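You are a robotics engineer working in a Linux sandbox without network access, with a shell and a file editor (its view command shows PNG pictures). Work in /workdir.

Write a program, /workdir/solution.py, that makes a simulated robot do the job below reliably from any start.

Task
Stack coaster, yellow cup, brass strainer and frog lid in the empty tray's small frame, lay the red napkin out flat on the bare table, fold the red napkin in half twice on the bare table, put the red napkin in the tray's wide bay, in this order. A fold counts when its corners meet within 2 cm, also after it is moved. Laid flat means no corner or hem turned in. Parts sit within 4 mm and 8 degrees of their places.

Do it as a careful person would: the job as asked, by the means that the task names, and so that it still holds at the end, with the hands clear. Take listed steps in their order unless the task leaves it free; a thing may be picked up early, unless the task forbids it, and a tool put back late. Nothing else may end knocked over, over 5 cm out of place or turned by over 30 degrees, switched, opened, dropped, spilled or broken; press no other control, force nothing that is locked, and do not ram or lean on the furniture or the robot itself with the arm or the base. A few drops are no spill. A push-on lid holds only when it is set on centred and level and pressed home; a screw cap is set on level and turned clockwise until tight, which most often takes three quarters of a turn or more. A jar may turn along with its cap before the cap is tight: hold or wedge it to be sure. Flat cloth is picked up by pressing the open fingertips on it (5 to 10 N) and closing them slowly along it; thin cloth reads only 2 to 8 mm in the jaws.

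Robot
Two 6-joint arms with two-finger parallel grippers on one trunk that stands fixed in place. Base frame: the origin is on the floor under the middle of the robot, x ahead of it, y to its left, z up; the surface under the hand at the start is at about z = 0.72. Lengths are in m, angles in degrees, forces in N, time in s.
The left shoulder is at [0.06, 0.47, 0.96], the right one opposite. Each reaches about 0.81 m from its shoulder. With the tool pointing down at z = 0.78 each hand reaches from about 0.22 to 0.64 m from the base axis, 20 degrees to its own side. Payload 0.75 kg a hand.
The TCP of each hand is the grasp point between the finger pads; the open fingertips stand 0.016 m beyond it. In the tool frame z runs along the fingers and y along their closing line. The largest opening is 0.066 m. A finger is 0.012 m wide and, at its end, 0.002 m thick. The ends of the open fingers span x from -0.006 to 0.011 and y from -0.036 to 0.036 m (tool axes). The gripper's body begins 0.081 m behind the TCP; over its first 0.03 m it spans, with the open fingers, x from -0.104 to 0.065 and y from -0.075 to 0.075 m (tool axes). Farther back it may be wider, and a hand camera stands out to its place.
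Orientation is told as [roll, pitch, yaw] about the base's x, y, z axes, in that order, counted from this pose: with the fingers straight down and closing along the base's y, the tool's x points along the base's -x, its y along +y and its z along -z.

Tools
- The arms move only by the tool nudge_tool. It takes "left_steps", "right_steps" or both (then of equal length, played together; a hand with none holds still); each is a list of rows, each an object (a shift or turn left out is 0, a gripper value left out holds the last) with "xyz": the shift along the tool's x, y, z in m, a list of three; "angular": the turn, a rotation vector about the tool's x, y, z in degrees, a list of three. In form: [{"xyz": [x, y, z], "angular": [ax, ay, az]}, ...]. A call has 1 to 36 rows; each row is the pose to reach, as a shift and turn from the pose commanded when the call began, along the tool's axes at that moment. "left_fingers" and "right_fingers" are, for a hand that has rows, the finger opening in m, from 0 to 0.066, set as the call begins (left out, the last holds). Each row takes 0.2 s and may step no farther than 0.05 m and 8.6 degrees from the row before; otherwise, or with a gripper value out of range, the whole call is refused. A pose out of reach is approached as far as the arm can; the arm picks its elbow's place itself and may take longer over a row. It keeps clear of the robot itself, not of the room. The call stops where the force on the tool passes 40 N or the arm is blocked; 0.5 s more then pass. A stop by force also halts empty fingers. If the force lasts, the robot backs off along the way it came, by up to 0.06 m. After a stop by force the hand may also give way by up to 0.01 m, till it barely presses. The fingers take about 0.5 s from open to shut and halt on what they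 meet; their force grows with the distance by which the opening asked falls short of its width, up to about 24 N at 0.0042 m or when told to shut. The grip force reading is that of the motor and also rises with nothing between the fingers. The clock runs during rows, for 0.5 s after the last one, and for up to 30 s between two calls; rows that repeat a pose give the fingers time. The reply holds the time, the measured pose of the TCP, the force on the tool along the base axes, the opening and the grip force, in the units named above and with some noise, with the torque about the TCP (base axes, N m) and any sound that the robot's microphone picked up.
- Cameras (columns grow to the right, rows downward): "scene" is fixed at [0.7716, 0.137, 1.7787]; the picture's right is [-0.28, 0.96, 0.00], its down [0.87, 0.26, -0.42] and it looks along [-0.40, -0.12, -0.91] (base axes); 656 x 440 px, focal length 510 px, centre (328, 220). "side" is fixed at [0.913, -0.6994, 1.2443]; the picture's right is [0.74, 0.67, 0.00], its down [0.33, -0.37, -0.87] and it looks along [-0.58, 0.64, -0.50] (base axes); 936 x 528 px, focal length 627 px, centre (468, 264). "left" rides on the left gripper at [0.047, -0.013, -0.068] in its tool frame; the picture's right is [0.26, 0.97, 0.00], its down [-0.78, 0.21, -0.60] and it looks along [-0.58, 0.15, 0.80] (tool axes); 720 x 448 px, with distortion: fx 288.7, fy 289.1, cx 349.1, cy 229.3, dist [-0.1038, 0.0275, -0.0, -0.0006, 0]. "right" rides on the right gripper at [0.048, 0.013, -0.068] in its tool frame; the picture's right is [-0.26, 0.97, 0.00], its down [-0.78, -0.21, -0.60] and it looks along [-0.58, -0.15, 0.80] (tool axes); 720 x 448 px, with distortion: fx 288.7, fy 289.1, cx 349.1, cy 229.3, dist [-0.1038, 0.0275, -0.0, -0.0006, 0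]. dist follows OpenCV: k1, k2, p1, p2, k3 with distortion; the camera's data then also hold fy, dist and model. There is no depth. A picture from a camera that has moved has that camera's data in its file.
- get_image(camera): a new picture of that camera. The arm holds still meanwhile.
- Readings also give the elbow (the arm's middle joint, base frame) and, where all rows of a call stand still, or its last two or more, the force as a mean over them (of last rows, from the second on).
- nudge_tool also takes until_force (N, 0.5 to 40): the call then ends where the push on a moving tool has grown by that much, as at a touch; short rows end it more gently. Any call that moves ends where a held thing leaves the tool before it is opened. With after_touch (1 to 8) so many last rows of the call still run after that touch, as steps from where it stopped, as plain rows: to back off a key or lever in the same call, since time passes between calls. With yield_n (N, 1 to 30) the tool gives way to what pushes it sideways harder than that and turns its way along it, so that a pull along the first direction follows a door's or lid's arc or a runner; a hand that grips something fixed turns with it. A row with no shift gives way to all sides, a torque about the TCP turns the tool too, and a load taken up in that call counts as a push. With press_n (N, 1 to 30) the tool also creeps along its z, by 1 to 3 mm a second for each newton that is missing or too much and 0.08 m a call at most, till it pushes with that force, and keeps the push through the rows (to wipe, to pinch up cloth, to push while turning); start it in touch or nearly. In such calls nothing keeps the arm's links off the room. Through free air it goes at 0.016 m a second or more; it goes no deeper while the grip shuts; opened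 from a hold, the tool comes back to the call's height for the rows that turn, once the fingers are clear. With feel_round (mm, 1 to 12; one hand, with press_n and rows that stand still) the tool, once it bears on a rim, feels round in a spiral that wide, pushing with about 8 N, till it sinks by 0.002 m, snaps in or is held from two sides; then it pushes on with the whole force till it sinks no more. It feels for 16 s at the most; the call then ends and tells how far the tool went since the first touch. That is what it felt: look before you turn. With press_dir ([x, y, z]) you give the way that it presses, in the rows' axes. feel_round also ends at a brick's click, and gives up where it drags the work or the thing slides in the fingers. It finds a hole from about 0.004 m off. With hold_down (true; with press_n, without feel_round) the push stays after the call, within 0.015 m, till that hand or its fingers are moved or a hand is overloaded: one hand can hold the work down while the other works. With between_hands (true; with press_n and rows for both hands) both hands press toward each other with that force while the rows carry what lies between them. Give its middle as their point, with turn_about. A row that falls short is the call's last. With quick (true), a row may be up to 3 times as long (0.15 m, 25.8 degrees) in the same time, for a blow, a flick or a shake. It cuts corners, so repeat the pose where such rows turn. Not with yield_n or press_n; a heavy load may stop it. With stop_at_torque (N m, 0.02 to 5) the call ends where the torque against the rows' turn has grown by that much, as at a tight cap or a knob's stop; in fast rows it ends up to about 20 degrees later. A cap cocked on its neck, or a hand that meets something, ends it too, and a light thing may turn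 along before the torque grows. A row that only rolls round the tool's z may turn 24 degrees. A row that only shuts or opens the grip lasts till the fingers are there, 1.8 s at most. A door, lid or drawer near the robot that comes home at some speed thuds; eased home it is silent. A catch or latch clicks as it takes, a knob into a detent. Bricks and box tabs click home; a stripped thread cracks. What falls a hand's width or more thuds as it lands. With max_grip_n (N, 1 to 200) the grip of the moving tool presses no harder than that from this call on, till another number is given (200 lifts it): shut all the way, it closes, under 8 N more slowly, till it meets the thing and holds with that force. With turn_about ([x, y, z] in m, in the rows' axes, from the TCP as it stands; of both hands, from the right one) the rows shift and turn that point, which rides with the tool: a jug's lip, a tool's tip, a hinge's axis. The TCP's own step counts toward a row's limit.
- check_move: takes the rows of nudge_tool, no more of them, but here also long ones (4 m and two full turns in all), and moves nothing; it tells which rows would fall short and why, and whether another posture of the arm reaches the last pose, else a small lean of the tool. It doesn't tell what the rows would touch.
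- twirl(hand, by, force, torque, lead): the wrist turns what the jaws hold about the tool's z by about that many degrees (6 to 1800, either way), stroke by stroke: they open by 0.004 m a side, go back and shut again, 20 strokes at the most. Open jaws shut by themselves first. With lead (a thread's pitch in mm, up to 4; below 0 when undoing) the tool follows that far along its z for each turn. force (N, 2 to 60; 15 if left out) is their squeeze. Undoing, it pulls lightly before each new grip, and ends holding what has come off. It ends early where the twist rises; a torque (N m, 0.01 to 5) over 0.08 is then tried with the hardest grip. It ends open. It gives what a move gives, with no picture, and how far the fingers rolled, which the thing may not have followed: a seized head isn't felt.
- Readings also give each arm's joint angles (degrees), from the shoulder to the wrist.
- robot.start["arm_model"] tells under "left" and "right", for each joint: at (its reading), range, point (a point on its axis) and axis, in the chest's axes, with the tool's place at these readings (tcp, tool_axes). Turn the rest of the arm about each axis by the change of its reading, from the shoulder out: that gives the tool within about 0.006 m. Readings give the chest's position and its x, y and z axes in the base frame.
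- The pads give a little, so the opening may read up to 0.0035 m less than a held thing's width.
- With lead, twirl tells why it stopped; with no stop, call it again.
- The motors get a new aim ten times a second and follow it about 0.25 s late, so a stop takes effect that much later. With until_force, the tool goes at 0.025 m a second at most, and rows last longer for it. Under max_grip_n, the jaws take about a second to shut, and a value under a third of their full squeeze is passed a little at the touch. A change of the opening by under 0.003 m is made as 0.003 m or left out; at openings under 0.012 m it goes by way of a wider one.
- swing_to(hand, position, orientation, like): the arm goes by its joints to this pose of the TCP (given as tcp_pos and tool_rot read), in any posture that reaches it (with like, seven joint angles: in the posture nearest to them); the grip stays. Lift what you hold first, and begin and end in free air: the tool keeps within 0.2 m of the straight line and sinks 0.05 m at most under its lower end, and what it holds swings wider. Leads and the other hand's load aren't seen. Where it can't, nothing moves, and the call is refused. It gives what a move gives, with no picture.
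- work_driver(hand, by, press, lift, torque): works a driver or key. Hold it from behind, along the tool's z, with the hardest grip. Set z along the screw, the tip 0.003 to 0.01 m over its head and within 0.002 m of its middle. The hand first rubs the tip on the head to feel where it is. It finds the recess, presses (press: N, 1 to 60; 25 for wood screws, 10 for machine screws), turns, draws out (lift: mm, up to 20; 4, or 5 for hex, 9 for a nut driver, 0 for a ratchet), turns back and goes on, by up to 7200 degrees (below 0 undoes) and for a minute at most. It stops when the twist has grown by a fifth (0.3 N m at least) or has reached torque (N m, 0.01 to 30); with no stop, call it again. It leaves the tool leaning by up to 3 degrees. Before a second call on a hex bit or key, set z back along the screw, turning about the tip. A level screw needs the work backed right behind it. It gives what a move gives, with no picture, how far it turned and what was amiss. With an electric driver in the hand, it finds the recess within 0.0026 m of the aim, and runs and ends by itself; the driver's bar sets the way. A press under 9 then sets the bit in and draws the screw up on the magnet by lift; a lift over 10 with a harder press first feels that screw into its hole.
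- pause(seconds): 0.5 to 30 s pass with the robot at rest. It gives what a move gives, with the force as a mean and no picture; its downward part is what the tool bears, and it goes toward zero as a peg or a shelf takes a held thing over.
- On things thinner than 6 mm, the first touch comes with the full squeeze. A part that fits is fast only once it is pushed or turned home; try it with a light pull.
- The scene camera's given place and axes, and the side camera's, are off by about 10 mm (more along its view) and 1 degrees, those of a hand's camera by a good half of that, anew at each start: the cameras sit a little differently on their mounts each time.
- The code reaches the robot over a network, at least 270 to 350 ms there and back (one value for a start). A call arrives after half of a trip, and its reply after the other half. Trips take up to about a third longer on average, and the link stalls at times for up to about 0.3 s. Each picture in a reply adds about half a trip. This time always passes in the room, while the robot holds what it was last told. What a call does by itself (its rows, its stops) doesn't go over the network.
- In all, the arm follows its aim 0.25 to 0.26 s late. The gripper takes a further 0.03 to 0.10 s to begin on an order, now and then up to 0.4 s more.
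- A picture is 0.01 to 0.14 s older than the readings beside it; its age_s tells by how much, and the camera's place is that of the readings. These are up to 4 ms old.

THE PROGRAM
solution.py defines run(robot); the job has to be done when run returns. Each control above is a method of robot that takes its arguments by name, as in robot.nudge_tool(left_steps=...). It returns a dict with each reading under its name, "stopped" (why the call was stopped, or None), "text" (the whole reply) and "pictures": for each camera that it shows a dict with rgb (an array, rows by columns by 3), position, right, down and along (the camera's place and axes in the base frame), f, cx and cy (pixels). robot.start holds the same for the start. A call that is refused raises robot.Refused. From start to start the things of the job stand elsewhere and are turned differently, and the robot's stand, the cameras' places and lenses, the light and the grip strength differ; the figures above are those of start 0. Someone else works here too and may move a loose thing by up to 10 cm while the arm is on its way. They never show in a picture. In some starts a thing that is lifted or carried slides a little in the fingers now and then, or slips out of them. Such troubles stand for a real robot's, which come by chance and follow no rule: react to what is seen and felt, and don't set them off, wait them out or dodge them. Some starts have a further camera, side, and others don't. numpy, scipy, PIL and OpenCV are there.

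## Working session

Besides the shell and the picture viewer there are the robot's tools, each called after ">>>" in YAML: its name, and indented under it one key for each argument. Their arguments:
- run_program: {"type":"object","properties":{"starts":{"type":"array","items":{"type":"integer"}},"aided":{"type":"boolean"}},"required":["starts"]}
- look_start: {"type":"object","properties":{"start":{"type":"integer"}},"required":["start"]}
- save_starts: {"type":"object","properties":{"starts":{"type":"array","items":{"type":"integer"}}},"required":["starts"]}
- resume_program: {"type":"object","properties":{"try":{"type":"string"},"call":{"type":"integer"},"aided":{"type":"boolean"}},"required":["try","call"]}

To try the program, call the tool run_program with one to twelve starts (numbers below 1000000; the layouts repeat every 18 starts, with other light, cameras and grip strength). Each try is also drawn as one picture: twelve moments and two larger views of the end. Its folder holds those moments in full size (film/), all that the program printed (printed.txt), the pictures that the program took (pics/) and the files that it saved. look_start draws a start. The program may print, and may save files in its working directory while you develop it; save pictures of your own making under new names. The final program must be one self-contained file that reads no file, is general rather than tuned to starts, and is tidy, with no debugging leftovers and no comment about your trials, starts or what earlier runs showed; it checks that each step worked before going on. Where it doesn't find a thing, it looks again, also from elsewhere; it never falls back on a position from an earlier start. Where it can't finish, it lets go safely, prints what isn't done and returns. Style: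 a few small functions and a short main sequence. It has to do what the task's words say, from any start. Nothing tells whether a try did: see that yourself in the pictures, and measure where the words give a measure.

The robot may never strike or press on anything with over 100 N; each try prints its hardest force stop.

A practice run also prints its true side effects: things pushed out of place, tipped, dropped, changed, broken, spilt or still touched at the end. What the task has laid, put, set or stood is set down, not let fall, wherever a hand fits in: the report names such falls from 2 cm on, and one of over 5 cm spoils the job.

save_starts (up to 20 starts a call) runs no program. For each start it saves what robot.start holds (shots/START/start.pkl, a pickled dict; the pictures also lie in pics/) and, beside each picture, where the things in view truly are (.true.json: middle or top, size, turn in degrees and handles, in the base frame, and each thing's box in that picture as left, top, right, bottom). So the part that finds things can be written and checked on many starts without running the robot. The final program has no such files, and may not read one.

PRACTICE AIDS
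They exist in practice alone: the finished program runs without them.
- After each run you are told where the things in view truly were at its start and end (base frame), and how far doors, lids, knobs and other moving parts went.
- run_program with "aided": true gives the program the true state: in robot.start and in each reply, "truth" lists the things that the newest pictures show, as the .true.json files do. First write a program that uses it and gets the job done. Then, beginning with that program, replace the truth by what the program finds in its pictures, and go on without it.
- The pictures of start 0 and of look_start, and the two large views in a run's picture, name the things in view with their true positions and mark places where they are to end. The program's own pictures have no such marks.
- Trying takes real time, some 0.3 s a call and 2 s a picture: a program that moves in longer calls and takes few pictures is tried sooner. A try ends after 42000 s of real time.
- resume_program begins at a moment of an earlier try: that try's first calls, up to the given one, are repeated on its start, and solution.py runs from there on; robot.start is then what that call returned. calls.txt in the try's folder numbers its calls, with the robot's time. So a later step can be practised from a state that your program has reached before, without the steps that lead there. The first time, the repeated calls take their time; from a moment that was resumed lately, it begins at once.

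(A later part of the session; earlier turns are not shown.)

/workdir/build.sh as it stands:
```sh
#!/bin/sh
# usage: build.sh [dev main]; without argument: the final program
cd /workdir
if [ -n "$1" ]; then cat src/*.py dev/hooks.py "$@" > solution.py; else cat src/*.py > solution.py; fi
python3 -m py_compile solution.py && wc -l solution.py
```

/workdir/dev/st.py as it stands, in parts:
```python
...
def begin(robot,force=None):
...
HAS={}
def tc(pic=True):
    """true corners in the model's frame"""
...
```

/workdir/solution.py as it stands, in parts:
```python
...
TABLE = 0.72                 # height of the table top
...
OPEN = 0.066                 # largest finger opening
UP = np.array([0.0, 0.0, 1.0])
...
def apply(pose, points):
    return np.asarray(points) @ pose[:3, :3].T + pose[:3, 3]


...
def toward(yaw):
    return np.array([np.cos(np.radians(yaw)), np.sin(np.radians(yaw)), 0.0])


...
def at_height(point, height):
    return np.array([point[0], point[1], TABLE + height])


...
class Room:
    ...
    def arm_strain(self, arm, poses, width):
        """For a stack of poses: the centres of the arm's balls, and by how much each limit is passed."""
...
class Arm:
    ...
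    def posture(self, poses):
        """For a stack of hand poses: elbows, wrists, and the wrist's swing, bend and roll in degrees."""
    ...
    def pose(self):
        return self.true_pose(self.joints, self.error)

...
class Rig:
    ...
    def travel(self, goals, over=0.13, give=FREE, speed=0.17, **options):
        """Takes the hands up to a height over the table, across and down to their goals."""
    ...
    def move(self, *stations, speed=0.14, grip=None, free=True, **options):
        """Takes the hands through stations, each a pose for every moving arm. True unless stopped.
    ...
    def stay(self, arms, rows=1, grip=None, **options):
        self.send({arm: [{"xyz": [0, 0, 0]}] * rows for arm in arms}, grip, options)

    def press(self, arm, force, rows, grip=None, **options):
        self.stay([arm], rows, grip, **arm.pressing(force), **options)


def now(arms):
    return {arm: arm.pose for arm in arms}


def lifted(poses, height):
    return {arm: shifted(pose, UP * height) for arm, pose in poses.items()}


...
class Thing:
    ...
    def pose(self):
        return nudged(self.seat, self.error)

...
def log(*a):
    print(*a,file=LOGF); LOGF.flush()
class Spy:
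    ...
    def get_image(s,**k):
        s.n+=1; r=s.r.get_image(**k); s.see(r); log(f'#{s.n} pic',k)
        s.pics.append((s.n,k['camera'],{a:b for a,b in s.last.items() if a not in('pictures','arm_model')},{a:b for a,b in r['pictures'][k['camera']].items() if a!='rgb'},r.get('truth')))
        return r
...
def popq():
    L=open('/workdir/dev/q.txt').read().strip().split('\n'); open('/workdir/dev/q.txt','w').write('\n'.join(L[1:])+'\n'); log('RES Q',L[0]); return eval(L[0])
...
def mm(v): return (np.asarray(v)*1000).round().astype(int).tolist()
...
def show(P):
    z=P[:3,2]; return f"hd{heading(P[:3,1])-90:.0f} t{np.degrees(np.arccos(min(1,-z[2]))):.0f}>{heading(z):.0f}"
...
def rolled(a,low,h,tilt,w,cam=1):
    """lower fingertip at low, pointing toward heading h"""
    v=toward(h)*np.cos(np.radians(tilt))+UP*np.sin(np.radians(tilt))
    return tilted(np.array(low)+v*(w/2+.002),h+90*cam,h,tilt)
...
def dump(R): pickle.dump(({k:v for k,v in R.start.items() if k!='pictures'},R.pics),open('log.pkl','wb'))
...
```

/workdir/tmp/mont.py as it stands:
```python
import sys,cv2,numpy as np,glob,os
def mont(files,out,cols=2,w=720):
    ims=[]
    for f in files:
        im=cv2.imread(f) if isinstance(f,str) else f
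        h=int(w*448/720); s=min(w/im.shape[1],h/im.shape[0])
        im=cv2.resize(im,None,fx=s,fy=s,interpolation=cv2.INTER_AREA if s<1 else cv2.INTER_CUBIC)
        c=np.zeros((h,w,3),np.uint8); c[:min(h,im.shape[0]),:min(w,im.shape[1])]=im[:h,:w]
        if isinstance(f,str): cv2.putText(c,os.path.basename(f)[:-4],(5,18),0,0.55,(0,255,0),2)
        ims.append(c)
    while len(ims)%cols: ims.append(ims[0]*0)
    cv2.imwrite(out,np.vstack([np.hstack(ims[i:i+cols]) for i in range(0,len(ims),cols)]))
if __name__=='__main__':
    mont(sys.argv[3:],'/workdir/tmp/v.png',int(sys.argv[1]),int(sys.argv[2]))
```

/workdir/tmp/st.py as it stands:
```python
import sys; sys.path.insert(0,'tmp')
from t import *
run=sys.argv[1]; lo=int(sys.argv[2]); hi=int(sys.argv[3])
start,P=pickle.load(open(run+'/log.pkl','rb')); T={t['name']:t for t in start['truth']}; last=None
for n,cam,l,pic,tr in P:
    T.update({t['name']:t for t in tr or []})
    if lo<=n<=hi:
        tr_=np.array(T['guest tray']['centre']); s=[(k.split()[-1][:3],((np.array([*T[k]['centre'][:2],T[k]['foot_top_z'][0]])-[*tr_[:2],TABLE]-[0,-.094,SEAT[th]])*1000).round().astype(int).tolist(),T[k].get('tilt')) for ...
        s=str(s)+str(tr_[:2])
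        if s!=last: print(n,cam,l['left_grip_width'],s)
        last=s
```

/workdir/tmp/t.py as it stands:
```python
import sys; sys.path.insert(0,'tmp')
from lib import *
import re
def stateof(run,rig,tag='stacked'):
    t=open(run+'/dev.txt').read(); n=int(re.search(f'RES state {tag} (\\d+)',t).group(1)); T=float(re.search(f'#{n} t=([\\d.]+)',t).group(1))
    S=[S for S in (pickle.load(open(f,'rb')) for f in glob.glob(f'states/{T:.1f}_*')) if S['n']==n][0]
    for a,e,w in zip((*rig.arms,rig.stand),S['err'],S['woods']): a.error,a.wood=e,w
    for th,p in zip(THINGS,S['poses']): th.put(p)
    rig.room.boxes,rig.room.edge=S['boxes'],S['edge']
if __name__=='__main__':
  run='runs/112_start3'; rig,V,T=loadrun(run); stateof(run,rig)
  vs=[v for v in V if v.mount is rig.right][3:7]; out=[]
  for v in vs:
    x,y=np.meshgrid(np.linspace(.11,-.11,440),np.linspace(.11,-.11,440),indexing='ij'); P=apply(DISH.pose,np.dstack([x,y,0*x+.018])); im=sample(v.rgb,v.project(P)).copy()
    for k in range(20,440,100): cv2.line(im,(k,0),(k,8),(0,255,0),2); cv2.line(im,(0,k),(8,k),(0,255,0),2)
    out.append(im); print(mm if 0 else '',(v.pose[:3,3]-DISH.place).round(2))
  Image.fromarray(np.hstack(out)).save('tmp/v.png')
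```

View /workdir/tmp/v.png

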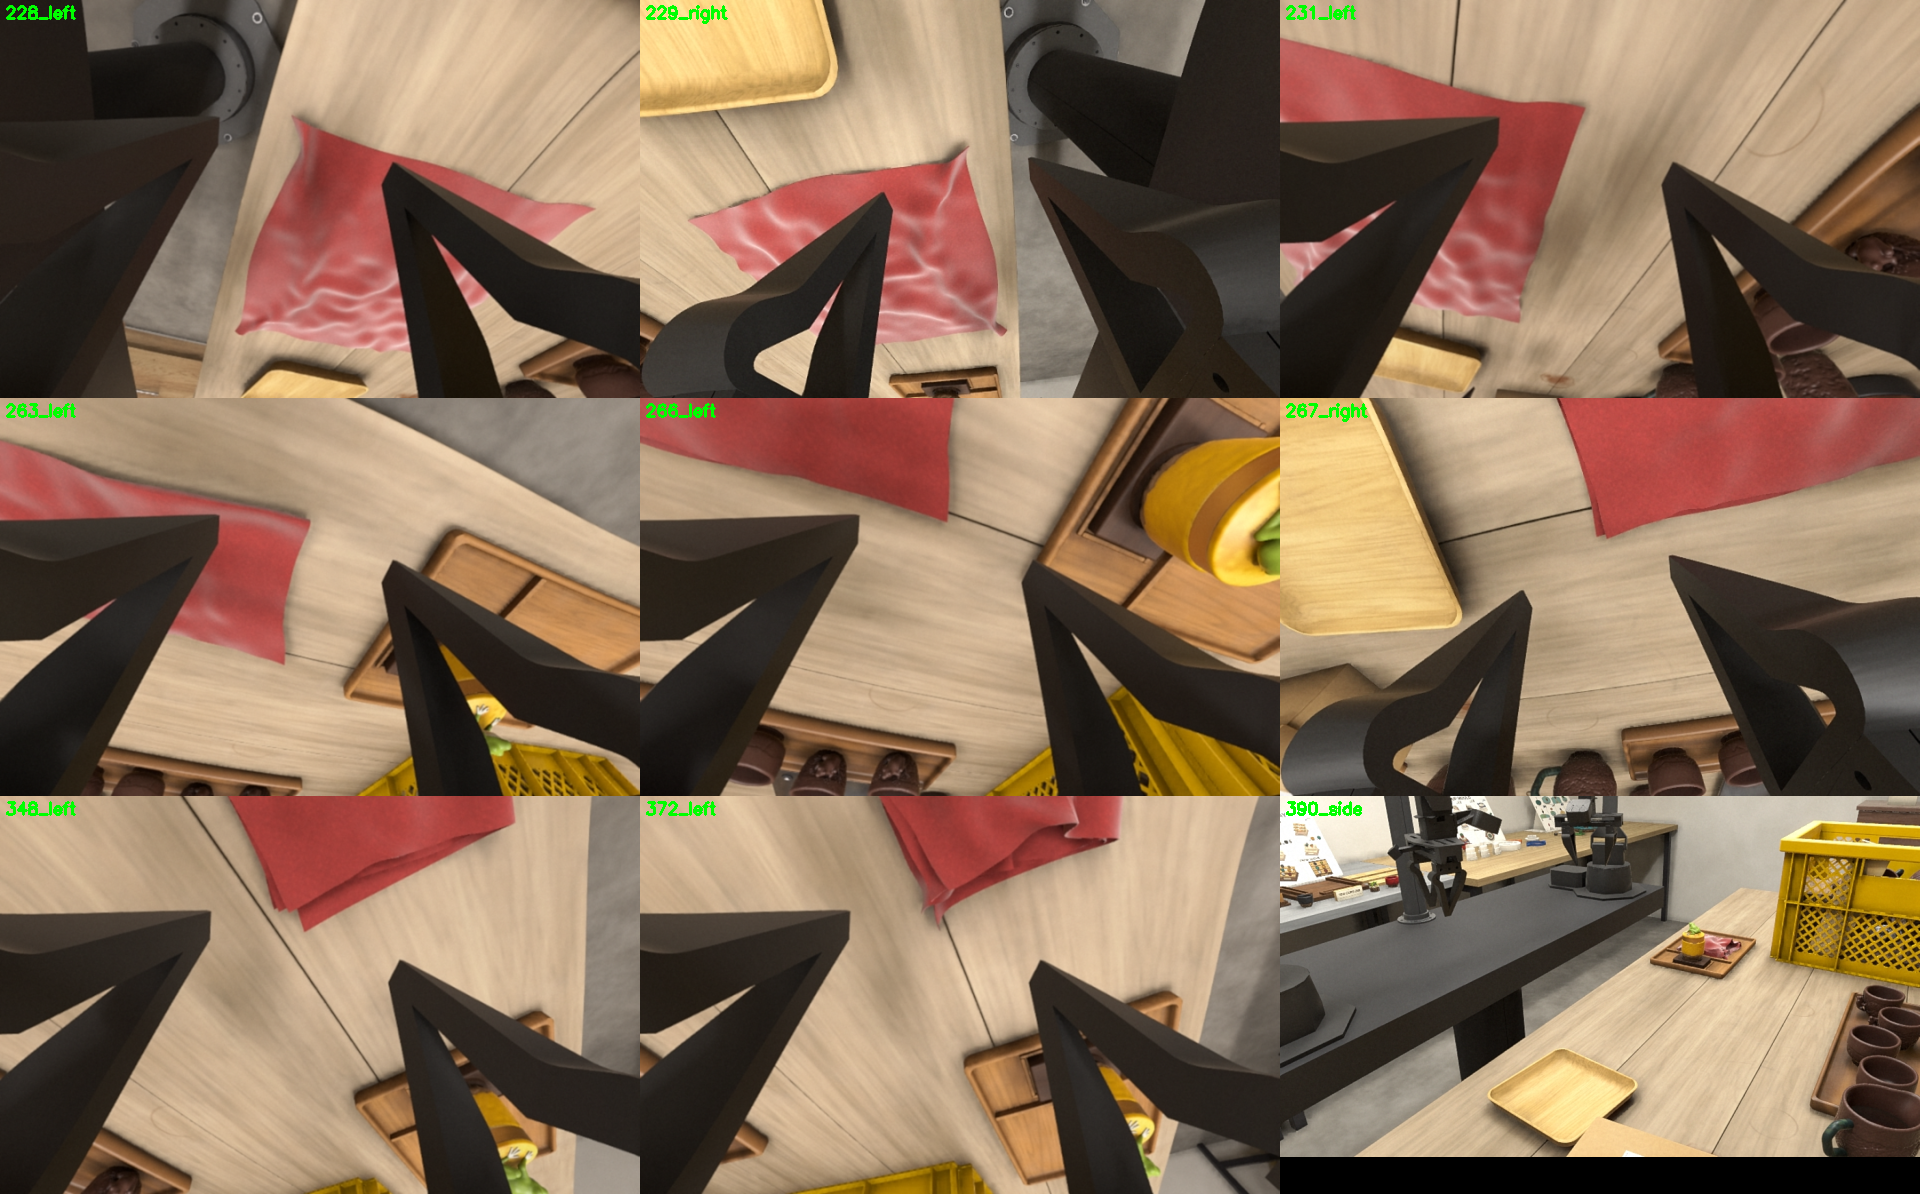

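```bash
cd /workdir
grep -E "RES state" runs/167_start7[137]/dev.txt; grep -n "def fold_once" -A3 solution.py | head -5
cat > dev/x30.py <<'E'
def flat(low,h,tilt,w,cam): return rolled(None,low,h,tilt,w,cam)
def lowtip(a,cam): 
    p=[apply(a.pose,[.002,s*(a.width/2+.002),0]) for s in (1,-1)]; return min(p,key=lambda q:q[2])
def run(robot):
    Q=popq(); R,rig,tag,X=begin(robot); HAS.update(rig=rig,o1=X.get('o1'))
    try:
        a=rig.left if Q.get('arm','l')=='l' else rig.right; c=c0=tc(); o=[HAS['o1'][k] for k in Q.get('k',(0,1))]; h=Q['h']; tilt=Q['tilt']
        tip=at_height(min(c[o],key=lambda p:p@toward(h)),0)+toward(h+90)*Q.get('lat',0)
        log('RES corners',mm(c[o]-tip))
        start=tip-toward(h)*Q.get('back',.012)
        cams=[(rig.room.arm_strain(a,flat(start+UP*.02,h,tilt,OPEN,cam)[None],OPEN)[1].max(),cam,a.posture(flat(start,h,tilt,OPEN,cam)[None])[2].round()) for cam in (1,-1)]; log('RES cams',cams); cam=Q.get('cam',min(cams)[1])
        F=lambda p,t=tilt,w=OPEN:{a:flat(p,h,t,w,cam)}
        rig.travel(F(start+UP*.07),over=.14,grip=OPEN); rig.move(F(start+UP*.03),speed=.05); rig.move(F(start+UP*.012),speed=.04); rig.move(F(start+UP*.002),speed=.02,free=False)
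        log('RES hover',mm(lowtip(a,cam)-tip),show(a.pose))
        rig.press(a,Q.get('press',2),4); p=lowtip(a,cam); log('RES touch',mm(p-tip),show(a.pose),round(np.degrees(np.arcsin(a.pose[2,0])),1)); R.get_image(camera=a.side)
        z=p[2]-TABLE+Q.get('dz',-.001); goal=tip+toward(h)*Q.get('depth',.02)+UP*z
        rig.move(F(goal-toward(h)*.015),speed=Q.get('speed',.02),free=False); R.get_image(camera=a.side); log('RES half',mm(lowtip(a,cam)-tip),R.last[a.side+'_force'],mm((tc(False)-c0)[o]))
        rig.move(F(goal),speed=Q.get('speed',.02),free=False); R.get_image(camera=a.side); log('RES slid',mm(lowtip(a,cam)-tip),R.last[a.side+'_force'],mm((tc()-c0)[o]))
        rig.move(F(goal+UP*.008,50),speed=.02,free=False); rig.stay([a],grip=0,max_grip_n=200); R.get_image(camera=a.side); c=tc(); log('RES shut',a.width,mm((c[o]-a.tip)@a.pose[:3,:3]))
        rig.move(lifted(now([a]),.04),speed=.04); c=tc(); log('RES up',a.width,mm((c[o]-a.tip)@a.pose[:3,:3]))
    except Trouble as e: log('RES Trouble',e); tc()
    except Exception: log('RES Error',traceback.format_exc()[-600:])
    dump(R)
E
cat > dev/q.txt <<'E'
dict(h=-125,tilt=61)
E
./build.sh dev/st.py dev/x30.py
```

```text
runs/167_start71/dev.txt:RES state stacked 130
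runs/167_start71/dev.txt:RES state laid 189
runs/167_start71/dev.txt:RES state t1 221
runs/167_start71/dev.txt:RES state t2 390
runs/167_start73/dev.txt:RES state stacked 182
runs/167_start73/dev.txt:RES state laid 330
runs/167_start73/dev.txt:RES state t1 362
runs/167_start73/dev.txt:RES state t2 408
runs/167_start77/dev.txt:RES state stacked 139
runs/167_start77/dev.txt:RES state laid 193
runs/167_start77/dev.txt:RES state t1 225
runs/167_start77/dev.txt:RES state t2 306
runs/167_start77/dev.txt:RES state sq 329
1574:def fold_once(rig):
1575-    """Folds the flat napkin in half, to one side of the robot's middle."""
1576-    if not pinch_middle(rig, [Pinch(corners, P.get('b1', -.002), .012, 15, .009) for corners in ((0, 3), (1, 2))], .04, 8):
1577-        return False
1894 solution.py
```

>>> resume_program:
  try: "runs/167_start77"
  call: 225
  aided: true

```text
start 77: the program ran to its end; ended at 440 s after 18 calls; force stops 0; side effects: guest napkin is still touched; picture: runs/168_start77/film.png
truly, at the start (base frame, m): wooden coaster middle [0.535, 0.364, 0.728], turned 6.0 degrees; yellow guest cup middle [0.655, 0.22, 0.745], turned 102.0 degrees; brass strainer middle [0.438, 0.171, 0.736], turned 28.0 degrees; frog lid middle [0.332, 0.219, 0.737], turned -62.0 degrees; red napkin middle [0.416, -0.261, 0.738], its own corners [[0.35, -0.178, 0.749], [0.328, -0.314, 0.748], [0.483, -0.345, 0.725], [0.498, -0.195, 0.73]], 31% lying open; bare table top [0.493, 0.14, 0.72], turned -90.0 degrees; tray's wide bay top [0.385, 0.464, 0.726], turned -90.0 degrees; guest tray middle [0.385, 0.42, 0.728], turned -90.0 degrees; bamboo dish middle [0.419, -0.262, 0.731], turned -97.0 degrees; spare wooden slat middle [0.692, 0.485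, 0.886], turned -90.0 degrees; white tea cup middle [0.702, 0.558, 0.872], turned 145.0 degrees; purple-banded tea cup middle [0.665, 0.635, 0.876], turned 171.0 degrees; white-rimmed tasting cup middle [0.795, 0.253, 0.754], turned -160.0 degrees
truly, at the end (base frame, m): wooden coaster middle [0.384, 0.326, 0.734], turned 89.0 degrees; yellow guest cup middle [0.385, 0.325, 0.765], turned 50.0 degrees; brass strainer middle [0.384, 0.323, 0.784], turned 41.0 degrees; frog lid middle [0.385, 0.322, 0.811], turned -25.0 degrees; red napkin middle [0.394, 0.058, 0.728], its own corners [[0.427, 0.181, 0.801], [0.438, 0.199, 0.724], [0.468, -0.073, 0.723], [0.47, -0.066, 0.727]], 48% lying open; bare table top [0.493, 0.14, 0.72], turned -90.0 degrees; tray's wide bay top [0.385, 0.464, 0.726], turned -90.0 degrees; guest tray middle [0.385, 0.42, 0.728], turned -90.0 degrees; bamboo dish middle [0.419, -0.262, 0.731], turned -97.0 degrees; white-rimmed tasting cup middle [0.795, 0.253, 0.754], turned -160.0 degrees; moss-glazed tasting cup middle [0.799, 0.069, 0.754], turned 150.0 degrees; wooden tea tray middle [0.815, 0.115, 0.73], turned -91.0 degrees; pitted tasting cup middle [0.827, 0.157, 0.756], turned 175.0 degrees; spare wooden slat middle [0.692, 0.485, 0.886], turned -90.0 degrees
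truly, parts that move: tea scale tare button slides from 0 (shut) to 2 (open) mm: -0 at the start, -0 to -0 on the way, -0 at the end
```

```bash
cd /workdir; d=$(ls -d runs/*/ | tail -1); echo $d; grep RES $d/dev.txt | cut -c1-250; ls $d/pics | grep png
```

```text
runs/168_start77/
RES Q dict(h=-125,tilt=61)
RES corners [[-11, -6, 4], [0, 0, 12]]
RES cams [(np.float64(-0.01085296761854146), 1, array([[-54.,  85.,  48.]])), (np.float64(0.004116105726909795), -1, array([[ -54.,   85., -132.]]))]
RES hover [6, 10, 9] hd-34 t61>-125
RES touch [6, 10, 9] hd-34 t61>-125 0.3
RES half [-9, -2, 4] [10.2, -1.4, -7.0] [[0, 0, 0], [0, 0, 0]]
RES slid [-15, -14, 4] [11.7, -1.7, -7.3] [[-5, -10, -2], [-1, -2, 10]]
RES shut 0.0016 [[1, 44, 1], [-6, 0, -11]]
RES up 0.0016 [[-3, 73, 23], [-5, 1, -11]]
264_side.png
270_left.png
272_left.png
274_left.png
275_side.png
278_left.png
279_side.png
282_side.png
```

```bash
cd /workdir; d=runs/168_start77; grep -E '^#' $d/dev.txt | cut -c1-210; python3 tmp/mont.py 2 720 $d/pics/270_left.png $d/pics/272_left.png $d/pics/274_left.png $d/pics/278_left.png
```

```text
#226 pic {'camera': 'side'}
#227 t=421.9 rt=650 19 {'left_fingers': 0.066} l:[0.463, 0.2169, 0.8296][-63.9, 1.5, -32.4] F[-8.3, 2.3, 3.6] w0.0661  
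#228 t=423.6 rt=651 4 {} l:[0.4641, 0.2168, 0.7945][-63.4, 0.4, -32.4] F[-8.3, 2.7, 4.6] w0.0661  
#229 t=425.0 rt=652 3 {} l:[0.4639, 0.2169, 0.7763][-63.1, 0.8, -32.0] F[-8.1, 1.5, 4.6] w0.0661  
#230 t=426.4 rt=654 3 {} l:[0.465, 0.2171, 0.7723][-63.0, 0.8, -31.9] F[-6.7, 3.2, 10.9] w0.0644  
#231 t=428.0 rt=656 4 {'press_n': 2, 'press_dir': [-0.0020311071298644073, 0.8737702115770895, 0.4863347529884693]} l:[0.4651, 0.2168, 0.7724][-62.9, 1.0, -31.8] F[-8.4, 1.5, 6.6] w0.065  ['left_mean force: [-8
#232 pic {'camera': 'left'}
#233 t=430.3 rt=661 5 {} l:[0.4502, 0.2042, 0.7683][-63.3, 0.8, -32.7] F[10.2, -1.4, -7.0] w0.0661  
#234 pic {'camera': 'left'}
#235 t=432.4 rt=667 4 {} l:[0.4438, 0.1929, 0.7681][-63.2, 0.6, -32.6] F[11.7, -1.7, -7.3] w0.0661  
#236 pic {'camera': 'left'}
#237 pic {'camera': 'side'}
#238 t=434.7 rt=676 3 {} l:[0.437, 0.1848, 0.7748][-52.5, 0.6, -32.6] F[9.9, -2.6, -6.7] w0.0661  
#239 t=436.1 rt=680 1 {'max_grip_n': 200, 'left_fingers': 0.0} l:[0.437, 0.1856, 0.7742][-52.1, 0.8, -32.4] F[9.6, -2.6, -0.4] w0.0016  ['left_mean force: [9.86, -2.8, -2.89]', 'right_mean force: [1.15, 3.06, -
#240 pic {'camera': 'left'}
#241 pic {'camera': 'side'}
#242 t=439.0 rt=690 6 {} l:[0.4326, 0.1857, 0.8101][-52.2, 0.6, -33.0] F[9.6, -2.8, -6.8] w0.0016  
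#243 pic {'camera': 'side'}
```

View /workdir/tmp/v.png

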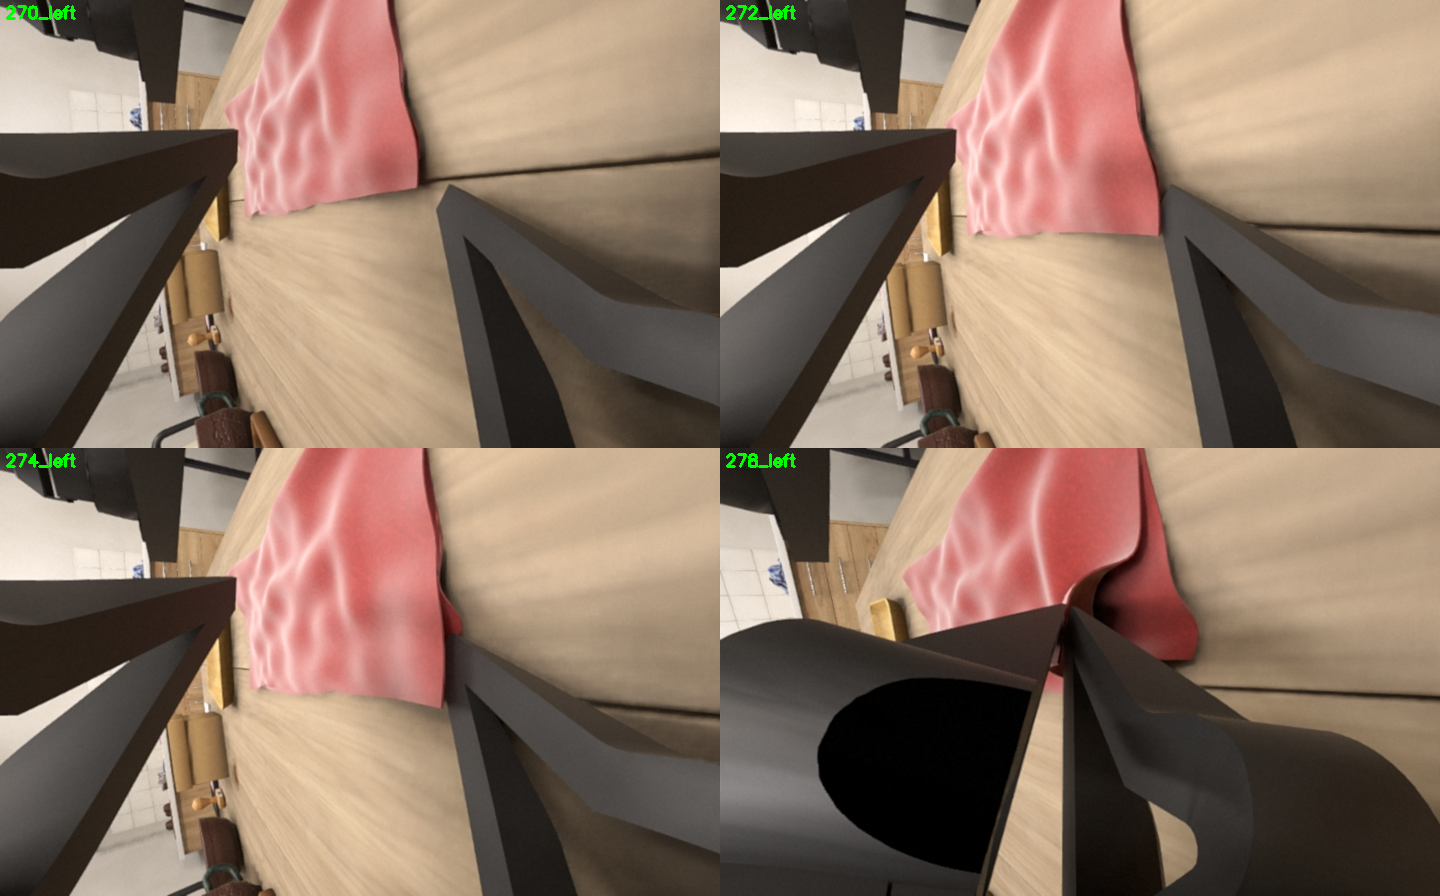

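```bash
cd /workdir && cat > dev/q.txt <<'E'
dict(h=-142,tilt=61,press=3,dz=-.001,lat=.006,depth=.028)
dict(h=-142,tilt=55,press=3,dz=-.003,lat=.006,depth=.028)
E
```

```text
(no output)
```

>>> resume_program:
  try: "runs/167_start77"
  call: 225
  aided: true

```text
start 77: the program ran to its end; ended at 451 s after 20 calls; force stops 0; side effects: guest napkin is still touched; picture: runs/169_start77/film.png
truly, at the start (base frame, m): wooden coaster middle [0.535, 0.364, 0.728], turned 6.0 degrees; yellow guest cup middle [0.655, 0.22, 0.745], turned 102.0 degrees; brass strainer middle [0.438, 0.171, 0.736], turned 28.0 degrees; frog lid middle [0.332, 0.219, 0.737], turned -62.0 degrees; red napkin middle [0.416, -0.261, 0.738], its own corners [[0.35, -0.178, 0.749], [0.328, -0.314, 0.748], [0.483, -0.345, 0.725], [0.498, -0.195, 0.73]], 31% lying open; bare table top [0.493, 0.14, 0.72], turned -90.0 degrees; tray's wide bay top [0.385, 0.464, 0.726], turned -90.0 degrees; guest tray middle [0.385, 0.42, 0.728], turned -90.0 degrees; bamboo dish middle [0.419, -0.262, 0.731], turned -97.0 degrees; spare wooden slat middle [0.692, 0.485, 0.886], turned -90.0 degrees; white tea cup middle [0.702, 0.558, 0.872], turned 145.0 degrees; purple-banded tea cup middle [0.665, 0.635, 0.876], turned 171.0 degrees; white-rimmed tasting cup middle [0.795, 0.253, 0.754], turned -160.0 degrees
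truly, at the end (base frame, m): wooden coaster middle [0.385, 0.326, 0.734], turned 90.0 degrees; yellow guest cup middle [0.386, 0.325, 0.765], turned 50.0 degrees; brass strainer middle [0.385, 0.324, 0.784], turned 41.0 degrees; frog lid middle [0.385, 0.323, 0.811], turned -25.0 degrees; red napkin middle [0.391, 0.059, 0.732], its own corners [[0.428, 0.192, 0.804], [0.416, 0.188, 0.79], [0.47, -0.07, 0.723], [0.471, -0.063, 0.727]], 47% lying open; bare table top [0.493, 0.14, 0.72], turned -90.0 degrees; tray's wide bay top [0.385, 0.464, 0.726], turned -90.0 degrees; guest tray middle [0.385, 0.42, 0.728], turned -90.0 degrees; bamboo dish middle [0.419, -0.262, 0.731], turned -97.0 degrees; white-rimmed tasting cup middle [0.795, 0.253, 0.754], turned -160.0 degrees; moss-glazed tasting cup middle [0.799, 0.069, 0.754], turned 150.0 degrees; wooden tea tray middle [0.815, 0.115, 0.73], turned -91.0 degrees; pitted tasting cup middle [0.827, 0.157, 0.756], turned 175.0 degrees; spare wooden slat middle [0.692, 0.485, 0.886], turned -90.0 degrees
```

```bash
cd /workdir; d=$(ls -d runs/*/ | tail -1); echo $d; grep -E 'RES|^#.*t=' $d/dev.txt | sed "s/'press_dir[^}]*//" | cut -c1-150; python3 tmp/mont.py 2 600 $d/pics/*_left.png
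```

```text
runs/169_start77/
RES Q dict(h=-142,tilt=61,press=3,dz=-.001,lat=.006,depth=.028)
RES corners [[-15, -1, 4], [-4, 5, 12]]
RES cams [(np.float64(-0.004296605837315837), 1, array([[-46., 102.,  45.]])), (np.float64(-0.004296605837315837), -1, array([[ -46.,  102., -135.]]))
#227 t=423.6 rt=5 27 {'left_fingers': 0.066} l:[0.3019, 0.2004, 0.9285][30.0, 3.1, 28.2] F[-5.6, 6.7, -0.6] w0.0661  
#228 t=429.9 rt=9 27 {'left_fingers': 0.066} l:[0.4605, 0.2108, 0.8701][63.2, 0.7, 126.2] F[1.4, 0.8, 3.1] w0.0661  
#229 t=431.3 rt=10 3 {'left_fingers': 0.066} l:[0.4661, 0.2093, 0.829][64.1, -0.4, 130.0] F[-11.6, 3.0, 3.5] w0.0661  
#230 t=433.1 rt=11 4 {} l:[0.468, 0.2095, 0.7948][62.9, 0.5, 130.6] F[-8.0, 1.9, 3.8] w0.0661  
#231 t=434.6 rt=12 3 {} l:[0.4672, 0.2108, 0.7771][63.1, -0.4, 130.3] F[-11.2, 3.3, 4.2] w0.0661  
#232 t=436.0 rt=13 3 {} l:[0.4665, 0.2114, 0.7662][63.3, -0.3, 130.0] F[-11.0, 3.2, 5.5] w0.0661  
RES hover [11, 6, 4] hd-232 t61>-142
#233 t=437.4 rt=14 4 {'press_n': 3, } l:[0.4667, 0.2113, 0.7654][63.2, -0.2, 130.1] F[1.2, 0.8, 5.3] w0.0652  ['left_mean force: [-5.75, 2.18, 5.65]',
RES touch [11, 6, 3] hd-232 t61>-142 0.0
#235 t=440.1 rt=17 7 {} l:[0.4576, 0.2076, 0.7653][63.1, 0.4, 132.1] F[15.0, 1.0, -0.1] w0.0653  
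RES half [1, 3, 1] [15.0, 1.0, -0.1] [[0, 0, 0], [0, 0, 0]]
#237 t=443.0 rt=20 8 {} l:[0.4481, 0.199, 0.7653][63.0, 0.0, 132.5] F[12.6, 0.9, -0.2] w0.0653  
RES slid [-9, -6, 1] [12.6, 0.9, -0.2] [[0, 0, 0], [0, 0, 0]]
#240 t=446.0 rt=27 6 {} l:[0.4279, 0.1815, 0.764][52.7, -0.7, 130.8] F[11.5, -3.9, -5.8] w0.0659  
#241 t=447.4 rt=30 1 {'max_grip_n': 200, 'left_fingers': 0.0} l:[0.426, 0.181, 0.7632][52.4, -0.9, 130.8] F[8.8, -2.2, 0.4] w0.002  ['left_mean force:
RES shut 0.002 [[-6, -1, -19], [-1, 2, -36]]
#244 t=450.4 rt=40 6 {} l:[0.423, 0.1809, 0.7953][52.7, -1.1, 130.4] F[10.5, -4.6, -7.2] w0.002  
RES up 0.002 [[-5, -1, -18], [-1, 2, -36]]
```

View /workdir/tmp/v.png

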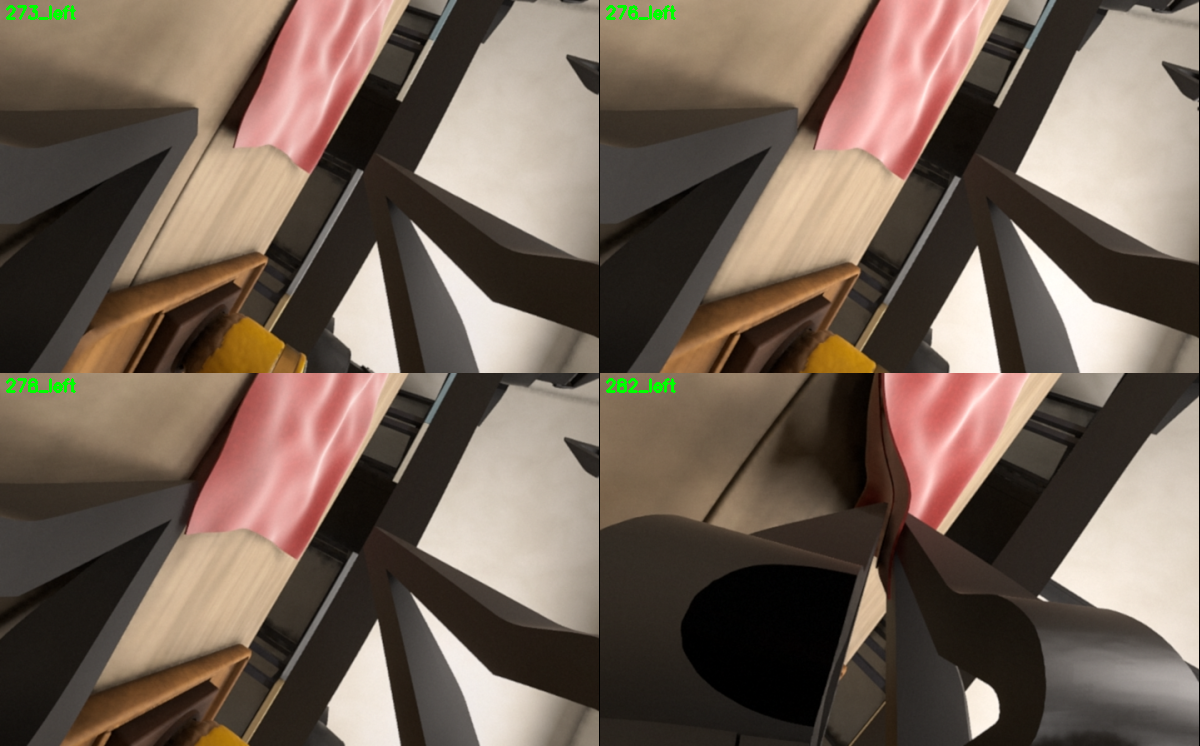

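```bash
cd /workdir
cat > dev/q.txt <<'E'
dict(h=-142,tilt=50,press=3,dz=0,lat=.003,depth=.022)
dict(h=-142,tilt=55,press=3,dz=0,lat=.03,depth=.045,back=-.005)
dict(h=-142,tilt=61,press=3,dz=0,lat=-.035,depth=.055,back=-.02)
E
```

```text
(no output)
```

>>> resume_program:
  try: "runs/167_start77"
  call: 225
  aided: true

```text
start 77: the program ran to its end; ended at 441 s after 18 calls; force stops 0; side effects: guest napkin is still touched; picture: runs/170_start77/film.png
truly, at the start (base frame, m): wooden coaster middle [0.535, 0.364, 0.728], turned 6.0 degrees; yellow guest cup middle [0.655, 0.22, 0.745], turned 102.0 degrees; brass strainer middle [0.438, 0.171, 0.736], turned 28.0 degrees; frog lid middle [0.332, 0.219, 0.737], turned -62.0 degrees; red napkin middle [0.416, -0.261, 0.738], its own corners [[0.35, -0.178, 0.749], [0.328, -0.314, 0.748], [0.483, -0.345, 0.725], [0.498, -0.195, 0.73]], 31% lying open; bare table top [0.493, 0.14, 0.72], turned -90.0 degrees; tray's wide bay top [0.385, 0.464, 0.726], turned -90.0 degrees; guest tray middle [0.385, 0.42, 0.728], turned -90.0 degrees; bamboo dish middle [0.419, -0.262, 0.731], turned -97.0 degrees; spare wooden slat middle [0.692, 0.485, 0.886], turned -90.0 degrees; white tea cup middle [0.702, 0.558, 0.872], turned 145.0 degrees; purple-banded tea cup middle [0.665, 0.635, 0.876], turned 171.0 degrees; white-rimmed tasting cup middle [0.795, 0.253, 0.754], turned -160.0 degrees
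truly, at the end (base frame, m): wooden coaster middle [0.385, 0.326, 0.734], turned 90.0 degrees; yellow guest cup middle [0.386, 0.325, 0.765], turned 50.0 degrees; brass strainer middle [0.385, 0.324, 0.784], turned 41.0 degrees; frog lid middle [0.385, 0.323, 0.811], turned -25.0 degrees; red napkin middle [0.392, 0.057, 0.73], its own corners [[0.429, 0.188, 0.799], [0.413, 0.184, 0.786], [0.469, -0.072, 0.723], [0.47, -0.065, 0.727]], 47% lying open; bare table top [0.493, 0.14, 0.72], turned -90.0 degrees; tray's wide bay top [0.385, 0.464, 0.726], turned -90.0 degrees; guest tray middle [0.385, 0.42, 0.728], turned -90.0 degrees; bamboo dish middle [0.419, -0.262, 0.731], turned -97.0 degrees; white-rimmed tasting cup middle [0.795, 0.253, 0.754], turned -160.0 degrees; moss-glazed tasting cup middle [0.799, 0.069, 0.754], turned 150.0 degrees; wooden tea tray middle [0.815, 0.115, 0.73], turned -91.0 degrees; pitted tasting cup middle [0.827, 0.157, 0.756], turned 175.0 degrees; spare wooden slat middle [0.692, 0.485, 0.886], turned -90.0 degrees
```

>>> resume_program:
  try: "runs/167_start77"
  call: 225
  aided: true

```text
start 77: the program ran to its end; ended at 451 s after 20 calls; force stops 0; side effects: guest napkin is still touched; picture: runs/171_start77/film.png
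truly, at the start (base frame, m): wooden coaster middle [0.535, 0.364, 0.728], turned 6.0 degrees; yellow guest cup middle [0.655, 0.22, 0.745], turned 102.0 degrees; brass strainer middle [0.438, 0.171, 0.736], turned 28.0 degrees; frog lid middle [0.332, 0.219, 0.737], turned -62.0 degrees; red napkin middle [0.416, -0.261, 0.738], its own corners [[0.35, -0.178, 0.749], [0.328, -0.314, 0.748], [0.483, -0.345, 0.725], [0.498, -0.195, 0.73]], 31% lying open; bare table top [0.493, 0.14, 0.72], turned -90.0 degrees; tray's wide bay top [0.385, 0.464, 0.726], turned -90.0 degrees; guest tray middle [0.385, 0.42, 0.728], turned -90.0 degrees; bamboo dish middle [0.419, -0.262, 0.731], turned -97.0 degrees; spare wooden slat middle [0.692, 0.485, 0.886], turned -90.0 degrees; white tea cup middle [0.702, 0.558, 0.872], turned 145.0 degrees; purple-banded tea cup middle [0.665, 0.635, 0.876], turned 171.0 degrees; white-rimmed tasting cup middle [0.795, 0.253, 0.754], turned -160.0 degrees
truly, at the end (base frame, m): wooden coaster middle [0.385, 0.326, 0.734], turned 90.0 degrees; yellow guest cup middle [0.386, 0.325, 0.765], turned 50.0 degrees; brass strainer middle [0.385, 0.324, 0.784], turned 41.0 degrees; frog lid middle [0.385, 0.323, 0.811], turned -25.0 degrees; red napkin middle [0.39, 0.058, 0.734], its own corners [[0.424, 0.194, 0.803], [0.427, 0.179, 0.775], [0.47, -0.07, 0.724], [0.471, -0.061, 0.728]], 45% lying open; bare table top [0.493, 0.14, 0.72], turned -90.0 degrees; tray's wide bay top [0.385, 0.464, 0.726], turned -90.0 degrees; guest tray middle [0.385, 0.42, 0.728], turned -90.0 degrees; bamboo dish middle [0.419, -0.262, 0.731], turned -97.0 degrees; moss-glazed tasting cup middle [0.799, 0.069, 0.754], turned 150.0 degrees; white-rimmed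 tasting cup middle [0.795, 0.253, 0.754], turned -160.0 degrees; wooden tea tray middle [0.815, 0.115, 0.73], turned -91.0 degrees; pitted tasting cup middle [0.827, 0.157, 0.756], turned 175.0 degrees; spare wooden slat middle [0.692, 0.485, 0.886], turned -90.0 degrees; black tasting cup middle [0.824, -0.03, 0.756], turned 125.0 degrees
```

>>> resume_program:
  try: "runs/167_start77"
  call: 225
  aided: true

```text
start 77: the program ran to its end; ended at 440 s after 18 calls; force stops 0; side effects: none; picture: runs/172_start77/film.png
truly, at the start (base frame, m): wooden coaster middle [0.535, 0.364, 0.728], turned 6.0 degrees; yellow guest cup middle [0.655, 0.22, 0.745], turned 102.0 degrees; brass strainer middle [0.438, 0.171, 0.736], turned 28.0 degrees; frog lid middle [0.332, 0.219, 0.737], turned -62.0 degrees; red napkin middle [0.416, -0.261, 0.738], its own corners [[0.35, -0.178, 0.749], [0.328, -0.314, 0.748], [0.483, -0.345, 0.725], [0.498, -0.195, 0.73]], 31% lying open; bare table top [0.493, 0.14, 0.72], turned -90.0 degrees; tray's wide bay top [0.385, 0.464, 0.726], turned -90.0 degrees; guest tray middle [0.385, 0.42, 0.728], turned -90.0 degrees; bamboo dish middle [0.419, -0.262, 0.731], turned -97.0 degrees; spare wooden slat middle [0.692, 0.485, 0.886], turned -90.0 degrees; white tea cup middle [0.702, 0.558, 0.872], turned 145.0 degrees; purple-banded tea cup middle [0.665, 0.635, 0.876], turned 171.0 degrees; white-rimmed tasting cup middle [0.795, 0.253, 0.754], turned -160.0 degrees
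truly, at the end (base frame, m): wooden coaster middle [0.38, 0.318, 0.734], turned 86.0 degrees; yellow guest cup middle [0.38, 0.317, 0.765], turned 46.0 degrees; brass strainer middle [0.38, 0.315, 0.784], turned 37.0 degrees; frog lid middle [0.38, 0.314, 0.811], turned -29.0 degrees; red napkin middle [0.395, 0.059, 0.723], its own corners [[0.451, 0.21, 0.732], [0.44, 0.204, 0.724], [0.468, -0.073, 0.723], [0.47, -0.067, 0.727]], 50% lying open; bare table top [0.493, 0.14, 0.72], turned -90.0 degrees; tray's wide bay top [0.389, 0.455, 0.726], turned -94.0 degrees; guest tray middle [0.386, 0.411, 0.728], turned -94.0 degrees; bamboo dish middle [0.419, -0.262, 0.731], turned -97.0 degrees; white-rimmed tasting cup middle [0.795, 0.253, 0.754], turned -160.0 degrees; spare wooden slat middle [0.692, 0.485, 0.886], turned -90.0 degrees
```

```bash
cd /workdir; F=""; for d in $(ls -d runs/*/ | tail -3); do echo $d; grep -E 'RES' $d/dev.txt | grep -v cams | cut -c1-150; F="$F $(ls $d/pics/*_left.png | tail -3)"; done; python3 tmp/mont.py 3 500 $F
```

```text
runs/170_start77/
RES Q dict(h=-142,tilt=50,press=3,dz=0,lat=.003,depth=.022)
RES corners [[-13, -4, 4], [-2, 2, 12]]
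RES hover [9, 8, 2] hd-52 t50>-141
RES touch [9, 8, 1] hd-52 t50>-141 -0.5
RES half [1, 7, 1] [13.2, -0.3, 0.2] [[0, 0, 0], [0, 0, 0]]
RES slid [-8, 3, 1] [12.3, 3.4, 2.6] [[0, 0, 0], [0, 0, 1]]
RES shut 0.002 [[2, 0, -12], [-5, -2, -31]]
RES up 0.002 [[1, 1, -11], [-5, 0, -32]]
runs/171_start77/
RES Q dict(h=-142,tilt=55,press=3,dz=0,lat=.03,depth=.045,back=-.005)
RES corners [[-29, 18, 4], [-18, 24, 12]]
RES hover [0, -4, 4] hd-232 t54>-142
RES touch [-1, -4, 2] hd-232 t55>-141 0.4
RES half [-11, -6, 2] [14.4, 1.2, 1.7] [[0, 0, 0], [0, 0, 0]]
RES slid [-25, -21, 2] [3.7, -0.5, -0.5] [[0, 0, 4], [-5, -2, 11]]
RES shut 0.002 [[-13, -27, -24], [-29, -6, -48]]
RES up 0.002 [[-15, -27, -24], [-30, -9, -48]]
runs/172_start77/
RES Q dict(h=-142,tilt=61,press=3,dz=0,lat=-.035,depth=.055,back=-.02)
RES corners [[11, -34, 4], [22, -28, 12]]
RES hover [-15, -11, 8] hd-51 t61>-141
RES touch [-15, -11, 8] hd-51 t61>-141 0.0
RES half [-33, -18, 7] [6.1, 1.1, -3.0] [[0, 1, 0], [0, 1, 0]]
RES slid [-45, -29, 6] [11.2, -1.4, -4.1] [[-1, 9, 0], [-1, 9, 0]]
RES shut 0.0 [[-29, 74, -35], [-31, 76, -50]]
RES up 0.0 [[-33, 103, -15], [-35, 105, -30]]
```

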